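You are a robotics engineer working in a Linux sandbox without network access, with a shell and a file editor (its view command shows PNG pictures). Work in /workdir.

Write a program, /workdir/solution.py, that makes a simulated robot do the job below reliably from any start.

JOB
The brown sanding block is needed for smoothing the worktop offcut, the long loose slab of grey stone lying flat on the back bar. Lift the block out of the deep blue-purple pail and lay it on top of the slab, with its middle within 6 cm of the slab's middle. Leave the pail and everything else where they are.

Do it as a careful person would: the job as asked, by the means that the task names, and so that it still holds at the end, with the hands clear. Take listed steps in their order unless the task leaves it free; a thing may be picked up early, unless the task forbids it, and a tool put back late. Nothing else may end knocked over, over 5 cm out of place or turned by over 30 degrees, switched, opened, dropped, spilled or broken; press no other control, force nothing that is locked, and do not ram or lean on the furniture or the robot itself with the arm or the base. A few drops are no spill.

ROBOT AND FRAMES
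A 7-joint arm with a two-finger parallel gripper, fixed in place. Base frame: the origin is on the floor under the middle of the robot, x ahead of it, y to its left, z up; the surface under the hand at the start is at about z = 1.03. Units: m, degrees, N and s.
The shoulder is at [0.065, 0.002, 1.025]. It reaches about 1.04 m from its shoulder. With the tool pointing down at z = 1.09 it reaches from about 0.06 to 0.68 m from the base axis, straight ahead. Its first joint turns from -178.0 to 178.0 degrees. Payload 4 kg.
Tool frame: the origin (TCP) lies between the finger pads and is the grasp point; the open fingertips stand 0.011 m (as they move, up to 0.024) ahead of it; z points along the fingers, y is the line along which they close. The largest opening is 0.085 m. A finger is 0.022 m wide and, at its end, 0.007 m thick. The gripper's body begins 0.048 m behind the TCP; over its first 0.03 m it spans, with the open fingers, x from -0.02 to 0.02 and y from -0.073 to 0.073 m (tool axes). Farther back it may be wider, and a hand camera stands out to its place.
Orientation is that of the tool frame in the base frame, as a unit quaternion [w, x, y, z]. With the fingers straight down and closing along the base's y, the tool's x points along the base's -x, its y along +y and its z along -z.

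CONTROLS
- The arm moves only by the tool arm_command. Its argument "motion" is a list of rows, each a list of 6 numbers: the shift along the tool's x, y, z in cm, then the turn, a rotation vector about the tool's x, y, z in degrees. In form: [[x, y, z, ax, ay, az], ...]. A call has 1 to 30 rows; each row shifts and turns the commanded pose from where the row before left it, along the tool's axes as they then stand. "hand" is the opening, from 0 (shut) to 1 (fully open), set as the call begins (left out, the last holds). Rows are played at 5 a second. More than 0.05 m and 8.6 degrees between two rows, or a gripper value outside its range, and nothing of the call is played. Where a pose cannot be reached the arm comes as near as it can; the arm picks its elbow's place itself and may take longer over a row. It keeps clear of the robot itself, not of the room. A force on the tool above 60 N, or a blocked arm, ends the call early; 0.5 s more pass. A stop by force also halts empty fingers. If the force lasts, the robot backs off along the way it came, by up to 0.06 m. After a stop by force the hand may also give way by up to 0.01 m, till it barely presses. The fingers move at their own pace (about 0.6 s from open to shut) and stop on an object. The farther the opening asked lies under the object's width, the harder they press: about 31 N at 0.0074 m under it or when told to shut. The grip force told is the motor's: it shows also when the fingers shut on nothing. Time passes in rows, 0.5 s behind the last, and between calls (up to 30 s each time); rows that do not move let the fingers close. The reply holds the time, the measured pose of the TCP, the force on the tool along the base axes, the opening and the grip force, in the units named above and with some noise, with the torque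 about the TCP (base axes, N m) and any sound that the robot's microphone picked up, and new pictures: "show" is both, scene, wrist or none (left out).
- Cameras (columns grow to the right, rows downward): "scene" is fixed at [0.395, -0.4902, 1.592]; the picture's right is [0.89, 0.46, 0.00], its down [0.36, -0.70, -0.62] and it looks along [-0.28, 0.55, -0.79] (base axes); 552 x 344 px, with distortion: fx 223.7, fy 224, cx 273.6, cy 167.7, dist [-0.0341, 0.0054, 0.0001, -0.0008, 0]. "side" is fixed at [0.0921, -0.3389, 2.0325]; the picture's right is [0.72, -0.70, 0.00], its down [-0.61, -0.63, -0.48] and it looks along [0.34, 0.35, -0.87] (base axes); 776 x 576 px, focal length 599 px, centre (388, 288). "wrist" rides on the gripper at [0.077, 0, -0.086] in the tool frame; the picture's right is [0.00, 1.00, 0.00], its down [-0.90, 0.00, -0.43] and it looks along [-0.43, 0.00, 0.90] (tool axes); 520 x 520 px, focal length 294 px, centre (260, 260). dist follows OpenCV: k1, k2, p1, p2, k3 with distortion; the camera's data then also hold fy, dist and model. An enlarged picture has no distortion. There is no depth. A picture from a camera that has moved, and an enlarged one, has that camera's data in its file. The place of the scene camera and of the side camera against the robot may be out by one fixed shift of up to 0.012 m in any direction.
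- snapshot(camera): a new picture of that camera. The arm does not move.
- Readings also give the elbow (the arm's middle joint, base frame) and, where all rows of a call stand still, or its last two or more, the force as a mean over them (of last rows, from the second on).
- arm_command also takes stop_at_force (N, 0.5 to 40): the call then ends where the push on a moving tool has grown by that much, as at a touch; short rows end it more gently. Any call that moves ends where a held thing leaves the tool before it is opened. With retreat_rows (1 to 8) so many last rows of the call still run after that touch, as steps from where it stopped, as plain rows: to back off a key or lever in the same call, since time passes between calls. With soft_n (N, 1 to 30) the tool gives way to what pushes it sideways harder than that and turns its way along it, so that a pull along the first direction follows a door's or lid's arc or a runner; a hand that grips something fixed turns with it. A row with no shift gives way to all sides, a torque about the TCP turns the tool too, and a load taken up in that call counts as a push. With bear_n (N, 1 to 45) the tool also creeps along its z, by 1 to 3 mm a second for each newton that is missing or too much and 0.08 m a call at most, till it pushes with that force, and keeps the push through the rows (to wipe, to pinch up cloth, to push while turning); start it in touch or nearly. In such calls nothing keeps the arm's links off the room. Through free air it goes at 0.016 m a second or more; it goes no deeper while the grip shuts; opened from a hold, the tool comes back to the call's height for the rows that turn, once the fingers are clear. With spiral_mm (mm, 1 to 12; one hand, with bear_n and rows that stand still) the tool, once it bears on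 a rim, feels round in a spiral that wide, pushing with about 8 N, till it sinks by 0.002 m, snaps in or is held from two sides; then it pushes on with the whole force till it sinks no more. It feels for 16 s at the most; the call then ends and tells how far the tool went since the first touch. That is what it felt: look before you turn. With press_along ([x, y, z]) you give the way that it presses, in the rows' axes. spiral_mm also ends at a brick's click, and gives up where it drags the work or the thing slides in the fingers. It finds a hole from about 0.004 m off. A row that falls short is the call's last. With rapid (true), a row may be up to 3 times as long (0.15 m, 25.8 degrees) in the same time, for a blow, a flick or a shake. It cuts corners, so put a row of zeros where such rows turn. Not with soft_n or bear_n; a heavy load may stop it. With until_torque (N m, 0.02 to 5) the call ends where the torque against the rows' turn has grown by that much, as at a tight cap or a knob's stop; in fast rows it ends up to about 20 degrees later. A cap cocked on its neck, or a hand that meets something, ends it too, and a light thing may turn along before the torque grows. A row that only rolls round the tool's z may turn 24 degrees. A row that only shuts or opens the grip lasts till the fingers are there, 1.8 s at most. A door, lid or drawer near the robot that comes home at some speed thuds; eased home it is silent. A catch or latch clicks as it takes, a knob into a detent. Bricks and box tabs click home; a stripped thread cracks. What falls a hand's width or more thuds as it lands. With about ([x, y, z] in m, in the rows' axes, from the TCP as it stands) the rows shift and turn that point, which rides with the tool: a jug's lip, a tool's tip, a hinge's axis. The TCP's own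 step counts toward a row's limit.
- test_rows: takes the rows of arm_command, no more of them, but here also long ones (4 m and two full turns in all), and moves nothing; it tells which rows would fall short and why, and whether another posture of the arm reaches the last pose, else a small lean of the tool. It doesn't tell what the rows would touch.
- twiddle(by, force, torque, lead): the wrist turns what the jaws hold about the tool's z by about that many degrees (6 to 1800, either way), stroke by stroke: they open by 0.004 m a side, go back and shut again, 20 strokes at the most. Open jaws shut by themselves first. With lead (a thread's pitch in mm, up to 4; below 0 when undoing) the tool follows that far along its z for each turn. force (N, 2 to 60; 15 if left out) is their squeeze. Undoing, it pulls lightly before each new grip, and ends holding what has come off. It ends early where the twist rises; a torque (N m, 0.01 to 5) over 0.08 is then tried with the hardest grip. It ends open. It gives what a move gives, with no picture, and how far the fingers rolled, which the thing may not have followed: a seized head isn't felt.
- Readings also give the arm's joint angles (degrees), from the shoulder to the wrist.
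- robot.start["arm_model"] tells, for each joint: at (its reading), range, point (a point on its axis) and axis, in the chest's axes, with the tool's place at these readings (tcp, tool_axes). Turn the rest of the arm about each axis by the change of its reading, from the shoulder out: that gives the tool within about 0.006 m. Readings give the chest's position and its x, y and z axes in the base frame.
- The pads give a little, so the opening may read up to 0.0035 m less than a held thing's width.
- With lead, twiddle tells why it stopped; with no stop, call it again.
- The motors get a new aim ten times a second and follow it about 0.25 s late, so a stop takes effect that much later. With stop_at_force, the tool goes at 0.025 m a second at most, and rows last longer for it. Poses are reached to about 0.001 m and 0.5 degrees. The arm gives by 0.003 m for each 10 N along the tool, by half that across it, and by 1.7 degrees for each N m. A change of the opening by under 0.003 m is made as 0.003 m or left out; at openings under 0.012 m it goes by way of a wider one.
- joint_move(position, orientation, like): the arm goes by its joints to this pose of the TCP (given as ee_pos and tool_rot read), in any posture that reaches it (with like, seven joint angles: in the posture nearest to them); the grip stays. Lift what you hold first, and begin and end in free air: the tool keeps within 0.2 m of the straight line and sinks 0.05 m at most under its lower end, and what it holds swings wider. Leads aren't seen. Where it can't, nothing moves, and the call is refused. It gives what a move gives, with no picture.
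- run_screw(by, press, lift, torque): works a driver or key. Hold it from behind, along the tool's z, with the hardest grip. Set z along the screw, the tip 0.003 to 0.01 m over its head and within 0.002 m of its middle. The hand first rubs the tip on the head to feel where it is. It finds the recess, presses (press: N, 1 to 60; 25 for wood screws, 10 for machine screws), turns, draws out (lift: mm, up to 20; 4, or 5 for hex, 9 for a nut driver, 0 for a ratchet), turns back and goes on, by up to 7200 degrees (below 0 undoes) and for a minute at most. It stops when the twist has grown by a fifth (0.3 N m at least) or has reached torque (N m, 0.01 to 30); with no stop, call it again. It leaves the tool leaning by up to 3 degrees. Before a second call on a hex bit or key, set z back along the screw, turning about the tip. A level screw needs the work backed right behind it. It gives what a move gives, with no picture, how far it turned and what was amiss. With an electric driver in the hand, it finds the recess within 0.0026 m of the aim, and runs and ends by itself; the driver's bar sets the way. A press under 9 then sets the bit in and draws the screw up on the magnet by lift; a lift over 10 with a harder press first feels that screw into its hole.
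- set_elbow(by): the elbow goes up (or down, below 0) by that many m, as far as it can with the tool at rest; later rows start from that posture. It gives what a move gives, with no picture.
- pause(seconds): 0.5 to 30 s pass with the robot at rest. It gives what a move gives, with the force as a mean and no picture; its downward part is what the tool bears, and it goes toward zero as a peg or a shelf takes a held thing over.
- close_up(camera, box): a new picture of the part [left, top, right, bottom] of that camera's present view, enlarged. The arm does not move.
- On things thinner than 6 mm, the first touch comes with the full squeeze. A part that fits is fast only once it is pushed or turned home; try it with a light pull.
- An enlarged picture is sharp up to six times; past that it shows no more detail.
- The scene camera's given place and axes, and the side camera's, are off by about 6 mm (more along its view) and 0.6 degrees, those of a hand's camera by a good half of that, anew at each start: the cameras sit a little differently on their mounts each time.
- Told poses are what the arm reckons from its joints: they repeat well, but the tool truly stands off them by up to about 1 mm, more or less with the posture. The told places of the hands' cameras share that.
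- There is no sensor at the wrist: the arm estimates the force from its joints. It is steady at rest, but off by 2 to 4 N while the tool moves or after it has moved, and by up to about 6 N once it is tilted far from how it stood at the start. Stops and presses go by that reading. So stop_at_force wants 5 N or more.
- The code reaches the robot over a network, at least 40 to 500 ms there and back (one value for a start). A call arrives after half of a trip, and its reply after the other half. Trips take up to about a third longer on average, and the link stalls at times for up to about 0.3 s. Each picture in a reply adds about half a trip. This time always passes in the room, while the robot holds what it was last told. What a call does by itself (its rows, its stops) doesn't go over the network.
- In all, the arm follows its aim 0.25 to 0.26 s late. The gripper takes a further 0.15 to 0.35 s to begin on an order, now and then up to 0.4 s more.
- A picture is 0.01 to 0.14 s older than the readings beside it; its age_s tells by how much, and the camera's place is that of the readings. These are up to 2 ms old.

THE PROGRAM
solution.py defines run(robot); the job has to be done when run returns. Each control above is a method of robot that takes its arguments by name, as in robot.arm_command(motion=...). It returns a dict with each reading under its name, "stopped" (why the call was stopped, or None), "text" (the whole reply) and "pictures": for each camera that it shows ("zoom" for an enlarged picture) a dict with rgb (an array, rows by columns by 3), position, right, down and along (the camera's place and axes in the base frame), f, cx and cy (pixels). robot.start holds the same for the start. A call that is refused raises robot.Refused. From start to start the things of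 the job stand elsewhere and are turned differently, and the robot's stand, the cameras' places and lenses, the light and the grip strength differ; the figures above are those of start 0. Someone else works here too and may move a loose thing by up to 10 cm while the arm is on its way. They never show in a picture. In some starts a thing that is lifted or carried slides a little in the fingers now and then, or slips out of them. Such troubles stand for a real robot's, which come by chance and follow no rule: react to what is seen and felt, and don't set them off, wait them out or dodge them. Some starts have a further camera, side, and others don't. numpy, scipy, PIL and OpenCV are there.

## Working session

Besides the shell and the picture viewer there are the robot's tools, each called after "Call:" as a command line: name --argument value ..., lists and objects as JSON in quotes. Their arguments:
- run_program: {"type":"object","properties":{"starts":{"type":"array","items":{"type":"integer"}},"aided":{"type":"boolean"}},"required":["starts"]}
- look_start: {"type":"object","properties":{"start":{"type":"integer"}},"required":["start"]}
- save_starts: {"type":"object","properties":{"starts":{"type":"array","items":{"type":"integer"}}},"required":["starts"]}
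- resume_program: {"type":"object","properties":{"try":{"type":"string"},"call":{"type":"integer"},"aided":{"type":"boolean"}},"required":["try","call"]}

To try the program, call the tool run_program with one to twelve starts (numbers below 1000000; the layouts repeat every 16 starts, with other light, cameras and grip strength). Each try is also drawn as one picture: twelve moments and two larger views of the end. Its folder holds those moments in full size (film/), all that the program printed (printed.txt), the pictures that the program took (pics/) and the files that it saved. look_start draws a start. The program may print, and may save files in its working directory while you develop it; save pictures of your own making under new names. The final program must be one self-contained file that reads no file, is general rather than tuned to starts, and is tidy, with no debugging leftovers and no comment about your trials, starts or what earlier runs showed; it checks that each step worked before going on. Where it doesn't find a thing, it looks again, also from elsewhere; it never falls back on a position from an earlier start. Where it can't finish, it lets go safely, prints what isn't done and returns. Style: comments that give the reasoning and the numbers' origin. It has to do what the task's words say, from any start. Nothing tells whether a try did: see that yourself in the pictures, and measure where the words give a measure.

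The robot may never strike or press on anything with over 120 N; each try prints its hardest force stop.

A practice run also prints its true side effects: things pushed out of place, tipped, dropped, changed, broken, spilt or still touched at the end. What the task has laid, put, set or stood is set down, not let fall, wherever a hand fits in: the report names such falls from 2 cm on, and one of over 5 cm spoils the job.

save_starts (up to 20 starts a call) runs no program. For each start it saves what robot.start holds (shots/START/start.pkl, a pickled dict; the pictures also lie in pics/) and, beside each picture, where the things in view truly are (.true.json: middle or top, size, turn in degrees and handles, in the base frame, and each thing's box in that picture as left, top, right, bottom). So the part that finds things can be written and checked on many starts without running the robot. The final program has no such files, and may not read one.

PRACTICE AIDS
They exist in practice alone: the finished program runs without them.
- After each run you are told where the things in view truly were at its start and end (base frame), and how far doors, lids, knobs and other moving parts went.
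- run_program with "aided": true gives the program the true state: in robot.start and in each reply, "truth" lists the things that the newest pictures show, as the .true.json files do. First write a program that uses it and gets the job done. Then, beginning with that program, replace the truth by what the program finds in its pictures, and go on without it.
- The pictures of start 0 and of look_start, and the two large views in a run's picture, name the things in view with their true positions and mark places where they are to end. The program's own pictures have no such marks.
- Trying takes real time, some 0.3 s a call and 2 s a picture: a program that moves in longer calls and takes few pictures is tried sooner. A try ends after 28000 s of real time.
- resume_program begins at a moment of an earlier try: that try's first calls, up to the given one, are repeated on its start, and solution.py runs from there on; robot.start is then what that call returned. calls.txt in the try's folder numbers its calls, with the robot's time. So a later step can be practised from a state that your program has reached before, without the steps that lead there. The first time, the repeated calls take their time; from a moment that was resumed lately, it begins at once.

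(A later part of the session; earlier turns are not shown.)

View /workdir/start0/pics/000_scene.png

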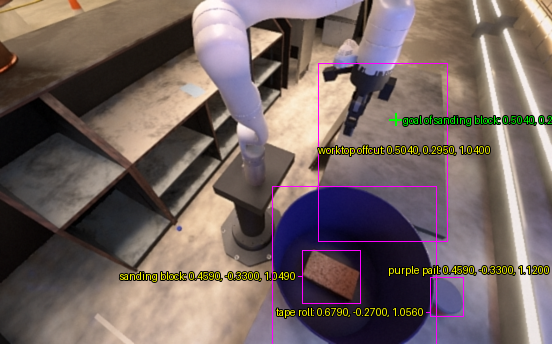

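View /workdir/start0/pics/000_side.png

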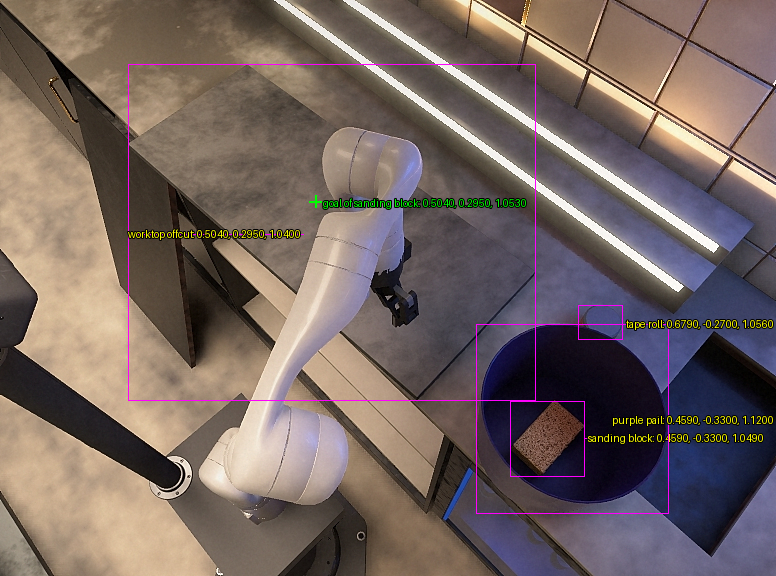

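```bash
cd /workdir && cat summ.py && python3 summ.py; ls runs/004_start10 runs/004_start10/pics; cat runs/004_start10/printed.txt; cat runs/004_start6/printed.txt
```

```text
import pickle,json,glob,os,sys,numpy as np
for n in sorted(int(x) for x in os.listdir('shots')):
    if not os.path.exists(f'shots/{n}/start.pkl'): continue
    s=pickle.load(open(f'shots/{n}/start.pkl','rb'))
    print(n,s['ee_pos'],s['tool_rot'],s['chest position'],s['joint angles'],list(s['pictures']))
    for c,p in s['pictures'].items(): print('   ',c,p['position'],p['along'],p['f'],p['rgb'].shape)
    T={}
    for f in glob.glob(f'shots/{n}/pics/*.true.json'):
        for t in json.load(open(f))['things']: T[t['name']]=t
    for t in T.values(): print('      ',t['name'],t['centre'],t['size'],t['yaw'],t['tilt'],t['foot_top_z'])
0 [0.376, -0.018, 1.221] [0.001, 0.0, 1.0, 0.001] [0.0, -0.0001, 1.0248] [107.9, -24.7, 71.8, 74.0, 25.3, 112.0, 152.2] ['scene', 'wrist', 'side']
    scene [ 0.395  -0.4902  1.592 ] [-0.282   0.55   -0.7861] 223.7 (344, 552, 3)
    wrist [ 0.2998 -0.0185  1.3065] [ 0.4313  0.001  -0.9022] 293.6 (520, 520, 3)
    side [ 0.0921 -0.3389  2.0325] [ 0.3371  0.3482 -0.8747] 599.1 (576, 776, 3)
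       sanding block [0.459, -0.33, 1.049] [0.11, 0.062, 0.03] 0.0 0 [1.034, 1.064]
       worktop offcut [0.504, 0.295, 1.04] [0.34, 0.84, 0.02] 3.0 0 [1.03, 1.05]
       purple pail [0.459, -0.33, 1.12] [0.26, 0.247, 0.18] 0.0 0 [1.03, 1.21]
       tape roll [0.679, -0.27, 1.056] [0.066, 0.066, 0.053] 0.0 0 [1.03, 1.083]
1 [0.2556, 0.2757, 1.221] [0.0, 0.001, 1.0, 0.0] [-0.0001, -0.0001, 1.0248] [59.0, 4.8, 5.2, 69.3, -0.5, 106.0, 126.1] ['scene', 'wrist', 'side']
    scene [ 0.3919 -0.492   1.7523] [-0.4527  0.4482 -0.7708] 270.5 (344, 552, 3)
    wrist [0.1782 0.2755 1.3067] [ 4.309e-01 -7.000e-04 -9.024e-01] 293.6 (520, 520, 3)
    side [ 0.6624 -0.5224  1.816 ] [-0.2769  0.6358 -0.7205] 705.1 (576, 776, 3)
       sanding block [0.49, -0.2, 1.049] [0.11, 0.062, 0.03] 0.0 0 [1.034, 1.064]
       worktop offcut [0.501, 0.374, 1.04] [0.34, 0.84, 0.02] -6.0 0 [1.03, 1.05]
2 [0.3488, -0.1407, 1.2208] [0.0, 0.0, 1.0, 0.0] [0.0002, 0.0001, 1.0246] [2.2, 2.0, 30.3, 72.5, -1.1, 105.8, -152.2] ['scene', 'wrist', 'side']
    scene [ 0.4058 -0.4948  1.75  ] [ 0.3257  0.2927 -0.899 ] 289.0 (344, 552, 3)
    wrist [ 0.2727 -0.141   1.3064] [ 4.301e-01  8.000e-04 -9.028e-01] 293.6 (520, 520, 3)
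    side [ 0.6638 -0.2634  2.0715] [-0.1782  0.4599 -0.8699] 704.6 (576, 776, 3)
       sanding block [0.54, -0.089, 1.049] [0.11, 0.062, 0.03] 0.0 0 [1.034, 1.064]
       worktop offcut [0.556, 0.549, 1.04] [0.34, 0.84, 0.02] -171.0 0 [1.03, 1.05]
       purple pail [0.54, -0.089, 1.12] [0.26, 0.247, 0.18] 0.0 0 [1.03, 1.21]
3 [0.3764, 0.0131, 1.2209] [0.001, 0.0, 1.0, 0.001] [-0.0001, 0.0001, 1.0249] [110.1, -20.7, 75.5, 74.0, 21.4, 109.9, 152.1] ['scene', 'wrist', 'side']
    scene [ 0.411  -0.4941  1.7532] [ 0.6126  0.3313 -0.7176] 237.4 (344, 552, 3)
    wrist [0.2998 0.0133 1.3068] [ 0.4306  0.0021 -0.9025] 293.6 (520, 520, 3)
    side [ 0.5873 -0.5017  1.8807] [-0.1484  0.651  -0.7445] 635.4 (576, 776, 3)
       sanding block [0.54, -0.163, 1.049] [0.11, 0.062, 0.03] 0.0 0 [1.034, 1.064]
       worktop offcut [0.599, 0.526, 1.04] [0.34, 0.84, 0.02] 3.0 0 [1.03, 1.05]
       purple pail [0.54, -0.163, 1.12] [0.26, 0.247, 0.18] 0.0 0 [1.03, 1.21]
       tape roll [0.76, -0.103, 1.056] [0.066, 0.066, 0.053] 0.0 0 [1.03, 1.083]
5 [0.3117, 0.2108, 1.2458] [0.001, -0.001, 1.0, 0.001] [-0.0, -0.0001, 1.0248] [39.7, 4.6, 0.0, 64.7, 0.0, 110.6, 140.4] ['scene', 'wrist', 'side']
    scene [ 0.4101 -0.4928  1.7532] [ 0.5674  0.4032 -0.718 ] 229.3 (344, 552, 3)
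    wrist [0.2352 0.2098 1.3315] [ 0.4316  0.0039 -0.9021] 293.6 (520, 520, 3)
    side [ 0.6865 -0.3255  1.9845] [-0.2675  0.4689 -0.8418] 698.4 (576, 776, 3)
       sanding block [0.49, -0.147, 1.049] [0.11, 0.062, 0.03] 0.0 0 [1.034, 1.064]
       worktop offcut [0.53, 0.453, 1.04] [0.34, 0.84, 0.02] 0.0 0 [1.03, 1.05]
       purple pail [0.49, -0.147, 1.12] [0.26, 0.247, 0.18] 0.0 0 [1.03, 1.21]
6 [0.2297, 0.2979, 1.2207] [0.0, 0.0, 1.0, 0.0] [0.0001, 0.0001, 1.0249] [62.5, 5.5, 2.8, 68.5, -0.3, 106.0, 120.2] ['scene', 'wrist', 'side']
    scene [ 0.4089 -0.4919  1.7528] [ 0.5018  0.45   -0.7387] 229.1 (344, 552, 3)
    wrist [0.153  0.2987 1.3064] [ 0.4303  0.0014 -0.9027] 293.6 (520, 520, 3)
    side [ 0.8054 -0.3936  1.904 ] [-0.3179  0.6154 -0.7213] 667.7 (576, 776, 3)
       sanding block [0.59, -0.064, 1.049] [0.11, 0.062, 0.03] 0.0 0 [1.034, 1.064]
       worktop offcut [0.548, 0.703, 1.04] [0.34, 0.84, 0.02] -175.0 0 [1.03, 1.05]
7 [0.3627, -0.0999, 1.2435] [0.0, 0.0, 1.0, 0.0] [0.0, -0.0001, 1.0247] [22.9, 2.8, 45.4, 67.9, -2.1, 110.1, -158.3] ['scene', 'wrist', 'side']
    scene [ 0.4062 -0.4886  1.7537] [ 0.3493  0.6367 -0.6874] 283.8 (344, 552, 3)
    wrist [ 0.2864 -0.0998  1.329 ] [ 4.315e-01 -2.000e-04 -9.021e-01] 293.6 (520, 520, 3)
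    side [ 0.644  -0.6569  2.2132] [-0.1205  0.5979 -0.7925] 791.3 (576, 776, 3)
       sanding block [0.54, -0.167, 1.049] [0.11, 0.062, 0.03] 0.0 0 [1.034, 1.064]
       worktop offcut [0.607, 0.478, 1.04] [0.34, 0.84, 0.02] -3.0 0 [1.03, 1.05]
       purple pail [0.54, -0.167, 1.12] [0.26, 0.247, 0.18] 0.0 0 [1.03, 1.21]
       tape roll [0.76, -0.107, 1.056] [0.066, 0.066, 0.053] 0.0 0 [1.03, 1.083]
8 [0.4161, 0.1953, 1.2211] [0.0, 0.001, 1.0, 0.0] [0.0, -0.0001, 1.0247] [17.4, 15.8, -17.6, 56.3, 5.0, 108.5, 147.2] ['scene', 'wrist', 'side']
    scene [ 0.4097 -0.491   1.5941] [ 0.5449  0.5067 -0.668 ] 248.7 (344, 552, 3)
    wrist [0.3401 0.1951 1.307 ] [ 4.311e-01 -4.000e-04 -9.023e-01] 293.6 (520, 520, 3)
    side [ 0.7789 -0.262   2.1324] [-0.2176  0.4002 -0.8902] 683.9 (576, 776, 3)
       sanding block [0.59, -0.183, 1.049] [0.11, 0.062, 0.03] 0.0 0 [1.034, 1.064]
       worktop offcut [0.59, 0.553, 1.04] [0.34, 0.84, 0.02] -13.0 0 [1.03, 1.05]
       purple pail [0.59, -0.183, 1.12] [0.26, 0.247, 0.18] 0.0 0 [1.03, 1.21]
9 [0.3121, -0.2106, 1.2215] [0.0, -0.001, 1.0, -0.001] [-0.0001, -0.0, 1.0249] [-17.7, 3.0, 24.4, 71.3, -1.1, 105.8, -138.1] ['scene', 'wrist', 'side']
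    scene [ 0.3974 -0.4898  1.7516] [-0.143   0.5733 -0.8068] 263.1 (344, 552, 3)
    wrist [ 0.2354 -0.2096  1.3073] [ 0.4315 -0.0036 -0.9021] 293.6 (520, 520, 3)
    side [ 0.5519 -0.6066  1.7755] [-0.1619  0.7038 -0.6917] 681.5 (576, 776, 3)
       sanding block [0.482, -0.23, 1.049] [0.11, 0.062, 0.03] 0.0 0 [1.034, 1.064]
       worktop offcut [0.58, 0.342, 1.04] [0.34, 0.84, 0.02] -5.0 0 [1.03, 1.05]
       purple pail [0.482, -0.23, 1.12] [0.26, 0.247, 0.18] 0.0 0 [1.03, 1.21]
       tape roll [0.702, -0.17, 1.056] [0.066, 0.066, 0.053] 0.0 0 [1.03, 1.083]
10 [0.3761, -0.0305, 1.2212] [0.001, 0.002, 1.0, 0.0] [0.0, -0.0, 1.0248] [107.5, -26.4, 70.4, 73.8, 27.1, 113.0, 152.0] ['scene', 'wrist', 'side']
    scene [ 0.4089 -0.4905  1.7537] [ 0.4986  0.533  -0.6837] 304.9 (344, 552, 3)
    wrist [ 0.2987 -0.0304  1.3067] [ 4.325e-01 -5.000e-04 -9.017e-01] 293.6 (520, 520, 3)
    side [ 0.8832 -0.6272  2.2083] [-0.2562  0.5325 -0.8067] 791.3 (576, 776, 3)
       sanding block [0.59, -0.24, 1.049] [0.11, 0.062, 0.03] 0.0 0 [1.034, 1.064]
       worktop offcut [0.63, 0.36, 1.04] [0.34, 0.84, 0.02] 0.0 0 [1.03, 1.05]
       purple pail [0.59, -0.24, 1.12] [0.26, 0.247, 0.18] 0.0 0 [1.03, 1.21]
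11 [0.339, 0.3103, 1.2204] [-0.001, 0.0, 1.0, -0.001] [-0.0002, 0.0002, 1.0249] [49.2, 16.6, 2.2, 54.5, -0.6, 109.1, 132.7] ['scene', 'wrist', 'side']
    scene [ 0.2282 -0.491   1.7529] [ 0.4586  0.5034 -0.7323] 303.2 (344, 552, 3)
    wrist [0.2617 0.3101 1.3065] [ 0.4286 -0.0028 -0.9035] 293.6 (520, 520, 3)
    side [ 0.6714 -0.5064  1.8991] [-0.2702  0.5468 -0.7925] 667.8 (576, 776, 3)
       sanding block [0.489, -0.28, 1.049] [0.11, 0.062, 0.03] 0.0 0 [1.034, 1.064]
       worktop offcut [0.502, 0.321, 1.04] [0.34, 0.84, 0.02] -3.0 0 [1.03, 1.05]
12 [0.3578, 0.2885, 1.2207] [0.0, 0.001, 1.0, 0.0] [0.0001, 0.0, 1.0247] [44.9, 16.2, 1.5, 55.0, -0.5, 108.9, 136.4] ['scene', 'wrist', 'side']
    scene [ 0.3962 -0.4878  1.7535] [-0.215   0.6846 -0.6965] 305.0 (344, 552, 3)
    wrist [0.2811 0.2892 1.3065] [ 0.4286 -0.0017 -0.9035] 293.6 (520, 520, 3)
    side [ 0.5104 -0.3643  1.9241] [-0.0068  0.5991 -0.8007] 649.0 (576, 776, 3)
       sanding block [0.59, -0.072, 1.049] [0.11, 0.062, 0.03] 0.0 0 [1.034, 1.064]
       worktop offcut [0.682, 0.508, 1.04] [0.34, 0.84, 0.02] 1.0 0 [1.03, 1.05]
       purple pail [0.59, -0.072, 1.12] [0.26, 0.247, 0.18] 0.0 0 [1.03, 1.21]
13 [0.3748, 0.0401, 1.2216] [0.002, 0.001, 1.0, -0.001] [-0.0, -0.0001, 1.0247] [115.7, -21.3, 74.9, 73.8, 22.2, 110.3, 146.1] ['scene', 'wrist', 'side']
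    scene [ 0.4083 -0.4914  1.7527] [ 0.4637  0.4776 -0.7463] 282.4 (344, 552, 3)
    wrist [0.2976 0.0412 1.3071] [ 0.4333 -0.0028 -0.9013] 293.6 (520, 520, 3)
    side [ 0.6238 -0.5857  1.7924] [-0.2411  0.6943 -0.6781] 677.6 (576, 776, 3)
       sanding block [0.49, -0.208, 1.049] [0.11, 0.062, 0.03] 0.0 0 [1.034, 1.064]
       worktop offcut [0.509, 0.443, 1.04] [0.34, 0.84, 0.02] -172.0 0 [1.03, 1.05]
       purple pail [0.49, -0.208, 1.12] [0.26, 0.247, 0.18] 0.0 0 [1.03, 1.21]
       tape roll [0.71, -0.148, 1.056] [0.066, 0.066, 0.053] 0.0 0 [1.03, 1.083]
14 [0.365, -0.0894, 1.2209] [0.0, 0.0, 1.0, 0.0] [0.0, -0.0001, 1.0248] [4.5, 1.6, 22.3, 72.8, -0.7, 105.7, -162.4] ['scene', 'wrist', 'side']
    scene [ 0.3966 -0.4959  1.749 ] [-0.1897  0.2305 -0.9544] 224.2 (344, 552, 3)
    wrist [ 0.2885 -0.0904  1.3067] [ 0.4292  0.0013 -0.9033] 293.6 (520, 520, 3)
    side [ 0.1087 -0.3181  1.9671] [ 0.3778  0.4004 -0.8348] 669.3 (576, 776, 3)
       sanding block [0.54, -0.246, 1.049] [0.11, 0.062, 0.03] 0.0 0 [1.034, 1.064]
       worktop offcut [0.501, 0.329, 1.04] [0.34, 0.84, 0.02] -6.0 0 [1.03, 1.05]
       purple pail [0.54, -0.246, 1.12] [0.26, 0.247, 0.18] 0.0 0 [1.03, 1.21]
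       tape roll [0.76, -0.186, 1.056] [0.066, 0.066, 0.053] 0.0 0 [1.03, 1.083]
15 [0.2619, 0.2702, 1.267] [0.0, 0.0, 1.0, 0.0] [-0.0, -0.0, 1.0249] [53.4, 7.2, 0.5, 57.5, -0.1, 115.2, 127.1] ['scene', 'wrist', 'side']
    scene [ 0.3923 -0.4945  1.7509] [-0.4313  0.3085 -0.8478] 241.0 (344, 552, 3)
    wrist [0.1851 0.2708 1.3527] [ 4.315e-01  8.000e-04 -9.022e-01] 293.6 (520, 520, 3)
    side [ 0.7177 -0.4404  1.9147] [-0.2644  0.5326 -0.804 ] 699.0 (576, 776, 3)
       sanding block [0.54, -0.214, 1.049] [0.11, 0.062, 0.03] 0.0 0 [1.034, 1.064]
       worktop offcut [0.58, 0.386, 1.04] [0.34, 0.84, 0.02] 0.0 0 [1.03, 1.05]
runs/004_start10:
calls.txt
film
film.png
log.json
pics
printed.txt
solution.py

runs/004_start10/pics:
000_scene.json
000_scene.png
000_side.json
000_side.png
000_wrist.json
000_wrist.png
004_wrist.json
004_wrist.png
006_wrist.json
006_wrist.png
009_wrist.json
009_wrist.png
011_wrist.json
011_wrist.png
014_wrist.json
014_wrist.png
018_wrist.json
018_wrist.png
020_wrist.json
020_wrist.png
023_wrist.json
023_wrist.png
028_wrist.json
028_wrist.png
030_wrist.json
030_wrist.png
033_wrist.json
033_wrist.png
034_scene.json
034_scene.png
look 10.1 None [0.2892, 0.3276, 1.4398] [54.4, -6.3, -0.4, 52.7, 0.0, 88.7, 0.3] [1.5, -1.0, -0.5] 0.0851 0.1
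   snap sweep [0.59, -0.24, 1.049] 0.0 0
look 12.8 None [0.35, 0.0781, 1.43] [14.9, -10.2, 0.3, 49.0, -0.3, 106.2, 0.3] [1.0, 0.1, 0.6] 0.0851 0.0
   snap sweep [0.59, -0.24, 1.049] 0.0 0
look 15.5 None [0.3313, -0.1269, 1.4307] [-23.9, -10.2, 1.1, 48.9, 0.1, 106.3, -0.1] [0.7, 0.8, -0.5] 0.0851 0.0
   snap sweep [0.59, -0.24, 1.049] 0.0 0
Grip(tilt=np.float64(12.5), along=np.float64(0.0), size=array([0.11 , 0.062, 0.03 ])) 0.025558662047999392
hover 18.3 None [0.5908, -0.24, 1.2994] [-29.0, 27.6, -3.0, 27.4, -4.8, 100.0, 25.3] [-0.6, 1.7, -0.3] 0.0851 0.0
   snap hover [0.59, -0.24, 1.049] 0.0 0
near 20.9 None [0.5897, -0.2403, 1.1186] [-29.1, 29.8, -3.0, 54.7, -4.1, 84.3, 26.6] [0.3, -0.4, 0.8] 0.0851 0.1
   snap near [0.59, -0.24, 1.049] 0.0 0
at 24.3 None [0.5897, -0.2401, 1.0579] [-29.3, 29.8, -3.1, 65.8, -4.2, 73.3, 27.5] [0.3, 0.0, 2.2] 0.0851 0.1
shut 26.3 None [0.5895, -0.2399, 1.0587] [-29.3, 29.7, -3.1, 65.7, -4.3, 73.4, 27.5] [0.3, -0.1, 1.9] 0.0619 21.7
   snap shut [0.59, -0.239, 1.049] 0.0 0
up 29.3 None [0.591, -0.2388, 1.275] [-28.4, 29.4, -2.5, 27.8, -4.7, 101.6, 25.4] [0.1, -0.6, -1.1] 0.0619 21.6
   snap up [0.593, -0.239, 1.266] 1.0 10
spot [0.63 0.36] Slab(centre=array([0.63, 0.36]), yaw=0.0)
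over 35.2 None [0.6297, 0.3594, 1.0943] [29.0, 46.8, -12.9, 28.7, 10.5, 92.7, -2.8] [0.0, 1.0, -0.8] 0.0619 22.2
   snap over [0.63, 0.36, 1.085] 33.0 0
touch 38.8 stopped in row 14: the force on the tool changed by as much as was asked; the commanded pose now lies on the row's line, as far along as the tool got [0.6299, 0.3588, 1.0747] [28.1, 45.4, -13.2, 35.2, 10.1, 87.4, -3.4] [0.2, -0.2, 2.3] 0.0619 22.0
open 40.8 None [0.6294, 0.3592, 1.0733] [28.1, 45.4, -13.2, 35.5, 10.1, 87.2, -3.5] [0.3, 0.3, 2.1] 0.0851 0.3
off 42.0 None [0.6226, 0.3543, 1.1533] [28.9, 43.2, -12.8, 25.6, 9.9, 95.2, -2.6] [0.2, 0.8, -0.4] 0.0848 0.1
   snap off [0.63, 0.36, 1.065] 32.0 0
high 44.1 None [0.5553, 0.3117, 1.2997] [23.5, 18.2, -15.0, 47.8, 6.8, 80.6, -3.1] [-0.6, 0.4, -0.3] 0.0851 0.0
   snap high [0.63, 0.36, 1.065] 32.0 0
   snap sweep [0.63, 0.36, 1.065] 32.0 0
taken
look 8.7 None [0.2895, 0.3281, 1.4396] [50.4, -6.4, -3.3, 53.1, -1.1, 88.3, 1.0] [-0.6, -0.5, -3.2] 0.0851 0.1
   snap sweep [0.59, -0.064, 1.049] 0.0 0
look 11.8 None [0.3497, 0.0771, 1.4302] [14.3, -10.3, 0.2, 49.1, -0.6, 106.1, 0.4] [-1.0, -1.7, -3.8] 0.0851 0.1
   snap sweep [0.59, -0.064, 1.049] 0.0 0
look 15.1 None [0.3318, -0.1267, 1.43] [-24.7, -10.3, 0.8, 49.3, -0.5, 106.0, 0.5] [0.7, -0.4, -1.5] 0.0851 0.1
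   snap sweep [0.59, -0.064, 1.049] 0.0 0
Grip(tilt=np.float64(12.5), along=np.float64(0.0), size=array([0.11 , 0.062, 0.03 ])) 0.025558662047999392
hover 18.2 None [0.5901, -0.0634, 1.2998] [-8.2, 26.3, -0.8, 26.2, -1.3, 109.1, 7.1] [-0.1, 0.9, -2.2] 0.0851 0.2
   snap hover [0.59, -0.064, 1.049] 0.0 0
near 21.3 None [0.5898, -0.0644, 1.1179] [-9.2, 21.3, -1.5, 68.1, -1.3, 78.1, 7.9] [1.2, -0.4, -1.6] 0.0851 0.1
   snap near [0.59, -0.064, 1.049] 0.0 0
at 25.0 None [0.5899, -0.0638, 1.0593] [-8.9, 22.2, -1.6, 77.4, -0.9, 68.2, 7.7] [0.8, 1.8, -2.9] 0.0851 0.1
shut 27.1 None [0.5896, -0.0639, 1.0589] [-8.9, 22.2, -1.6, 77.6, -0.9, 68.0, 7.8] [-0.5, 0.4, -2.5] 0.0621 21.5
   snap shut [0.59, -0.064, 1.049] 0.0 0
up 30.5 None [0.5899, -0.0641, 1.2751] [-8.4, 28.0, -0.5, 27.5, -1.9, 110.0, 7.1] [-0.1, 0.1, -1.4] 0.0621 21.8
   snap up [0.59, -0.065, 1.266] 0.0 2
spot [0.5507366  0.44224626] Slab(centre=array([0.548, 0.703]), yaw=-175.0)
over 34.1 stopped in row 11: the held thing left the tool; the commanded pose is now the measured one [0.5685, 0.2106, 1.2705] [25.5, 28.1, -1.1, 29.3, 7.2, 106.1, -22.2] [-0.3, -0.7, -1.0] 0.0112 0.1
   snap over [0.574, 0.17, 1.045] 2.0 0
open 36.3 None [0.5687, 0.2108, 1.2702] [25.5, 28.2, -1.1, 29.2, 7.2, 106.3, -22.2] [-0.4, -0.8, -1.2] 0.0851 0.1
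off 37.8 None [0.556, 0.2095, 1.3494] [26.6, 22.4, -0.9, 26.2, 8.0, 103.9, -22.9] [-1.3, -1.2, -1.3] 0.0851 0.1
   snap off [0.574, 0.17, 1.045] 2.0 0
high 40.0 None [0.4823, 0.1784, 1.2995] [25.7, -8.7, -2.9, 84.7, 10.5, 59.6, -30.4] [0.0, -1.9, -3.0] 0.0851 0.1
   snap high [0.574, 0.17, 1.045] 2.0 0
Grip(tilt=np.float64(37.5), along=np.float64(-0.025), size=array([0.11 , 0.062, 0.03 ])) 0.03936824516722068
near 43.0 None [0.5491, 0.1704, 1.1022] [24.9, 6.0, -3.9, 101.8, 25.4, 40.6, -41.6] [0.6, -0.3, -1.9] 0.0851 0.0
   snap near [0.574, 0.17, 1.045] 2.0 0
at 46.6 None [0.5495, 0.1682, 1.0557] [25.7, 8.3, -2.6, 108.1, 30.6, 32.7, -47.9] [-1.6, -0.7, -2.6] 0.0851 0.1
shut 48.7 None [0.5493, 0.1683, 1.056] [25.7, 8.4, -2.7, 107.9, 30.4, 33.1, -47.6] [0.2, -0.5, -1.6] 0.0621 22.1
   snap shut [0.574, 0.169, 1.045] 2.0 0
up 50.2 None [0.5489, 0.1689, 1.0704] [25.3, 7.5, -3.3, 106.0, 28.5, 35.6, -45.4] [-2.0, -1.2, -2.3] 0.0621 21.6
   snap up [0.574, 0.171, 1.06] 2.0 0
spot [0.548 0.703] Slab(centre=array([0.548, 0.703]), yaw=-175.0)
over 53.0 stopped in row 8: the held thing left the tool; the commanded pose is now the measured one [0.5399, 0.2889, 1.0728] [35.4, 17.0, -8.3, 90.5, 29.8, 50.3, -40.9] [-0.2, -1.9, -0.1] 0.0624 21.6
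   snap over [0.576, 0.298, 1.054] 13.0 9
open 54.9 None [0.5385, 0.2913, 1.0731] [35.5, 17.0, -8.4, 90.3, 29.7, 50.6, -40.7] [0.3, -1.3, -1.2] 0.0851 0.1
off 56.3 None [0.5156, 0.2899, 1.147] [36.1, 12.8, -10.0, 82.4, 26.4, 62.2, -36.1] [-1.3, -1.4, -2.5] 0.0851 0.0
   snap off [0.576, 0.301, 1.045] 12.0 0
high 58.8 None [0.4498, 0.2465, 1.2997] [36.6, 5.0, -11.3, 63.2, 22.9, 87.5, -26.7] [1.4, -0.1, -2.5] 0.0851 0.1
   snap high [0.576, 0.301, 1.045] 12.0 0
Grip(tilt=np.float64(52.5), along=np.float64(-0.025), size=array([0.11 , 0.062, 0.03 ])) 0.15826202614353252
near 61.9 None [0.5506, 0.2964, 1.1024] [39.7, 10.2, -5.0, 107.8, 63.1, 29.1, -80.2] [1.0, -1.1, -3.3] 0.0851 0.1
   snap near [0.576, 0.301, 1.045] 12.0 0
at 65.5 None [0.551, 0.2955, 1.0556] [45.7, 13.7, 1.9, 113.1, 77.6, 25.2, -97.6] [0.3, 0.2, -0.1] 0.0851 0.0
shut 67.6 None [0.5514, 0.2957, 1.0552] [45.9, 13.7, 2.2, 113.5, 79.2, 24.9, -99.4] [-0.3, -1.0, -0.6] 0.0621 21.5
   snap shut [0.576, 0.301, 1.045] 12.0 0
up 69.0 None [0.5513, 0.2954, 1.0708] [44.7, 12.5, 0.6, 111.3, 71.7, 26.4, -90.7] [-0.6, -0.9, -3.7] 0.0621 21.3
   snap up [0.576, 0.301, 1.06] 12.0 1
spot [0.542 0.806] Slab(centre=array([0.542, 0.806]), yaw=-174.0)
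over 71.7 stopped in row 7: the arm was blocked; the commanded pose is now the measured one [0.5634, 0.3711, 1.0798] [48.3, 20.6, -4.2, 96.9, 62.8, 38.2, -76.2] [3.3, -2.8, -2.7] 0.0627 12.5
   snap over [0.593, 0.377, 1.059] 14.0 12
open 73.5 None [0.5621, 0.373, 1.0801] [48.0, 20.4, -4.5, 97.0, 62.4, 37.5, -75.7] [0.7, -1.1, -1.7] 0.0851 0.0
off 74.9 None [0.5308, 0.3673, 1.1442] [47.9, 14.3, -8.1, 93.1, 54.0, 45.8, -65.7] [-0.5, -0.2, -2.6] 0.0851 0.1
   snap off [0.59, 0.383, 1.045] 19.0 0
high 77.3 None [0.4672, 0.318, 1.3001] [46.9, 2.4, -11.9, 78.5, 40.2, 66.2, -44.7] [0.9, -2.5, -4.8] 0.0851 0.0
   snap high [0.59, 0.383, 1.045] 19.0 0
Grip(tilt=np.float64(55.0), along=np.float64(-0.025), size=array([0.11 , 0.062, 0.03 ])) 0.22524736186837202
near 80.5 None [0.5676, 0.3752, 1.1027] [46.8, 16.5, -0.7, 101.7, 67.6, 25.2, -82.7] [0.7, -2.4, -3.3] 0.0851 0.0
   snap near [0.59, 0.383, 1.045] 19.0 0
at 84.3 None [0.5665, 0.3747, 1.058] [50.8, 19.6, 4.5, 106.8, 84.6, 21.3, -102.4] [1.3, -2.3, 1.6] 0.0851 0.0
shut 86.4 None [0.5659, 0.3753, 1.0581] [51.0, 19.6, 4.5, 106.8, 84.7, 21.6, -102.4] [-0.9, -1.1, 2.1] 0.0621 21.9
   snap shut [0.591, 0.384, 1.045] 19.0 0
up 87.9 None [0.5665, 0.3741, 1.068] [50.0, 18.9, 3.0, 105.2, 77.9, 23.0, -95.1] [0.7, -1.4, -4.3] 0.0621 21.2
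   snap up [0.592, 0.382, 1.055] 18.0 1
spot [0.54931216 0.78544723] Slab(centre=array([0.542, 0.845]), yaw=-173.0)
over 91.6 stopped in row 9: the held thing left the tool; the commanded pose is now the measured one [0.5637, 0.5826, 1.1045] [44.7, 33.8, -17.8, 75.7, 59.5, 28.3, -58.3] [-0.3, -6.3, 0.5] 0.0384 4.1
   snap over [0.597, 0.603, 1.068] 11.0 40
open 94.6 None [0.5697, 0.5765, 1.1149] [44.3, 32.9, -17.3, 75.9, 59.6, 27.7, -58.4] [0.1, -1.7, -2.3] 0.0851 0.1
off 96.0 None [0.5362, 0.5654, 1.1634] [42.0, 28.0, -23.1, 75.1, 52.6, 33.9, -50.4] [-0.4, -0.7, -2.9] 0.0851 0.1
   snap off [0.597, 0.58, 1.045] 3.0 0
high 98.4 None [0.4858, 0.5048, 1.2996] [35.8, 16.6, -31.4, 67.3, 37.8, 49.8, -33.8] [1.3, 0.5, -3.8] 0.0851 0.0
   snap high [0.597, 0.58, 1.045] 3.0 0
Traceback (most recent call last):
  File "solution.py", line 289, in run
    arm.swing(*ring(55,.40,1.44,45)); snap('sweep')
    ~~~~~~~~~^^^^^^^^^^^^^^^^^^^^^^^
  File "solution.py", line 242, in swing
    self.reply = self.robot.joint_move(position=position.tolist(), orientation=[w, x, y, z], like=like)
                 ~~~~~~~~~~~~~~~~~~~~~^^^^^^^^^^^^^^^^^^^^^^^^^^^^^^^^^^^^^^^^^^^^^^^^^^^^^^^^^^^^^^^^^
Refused: it found no way there; nothing moved
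```

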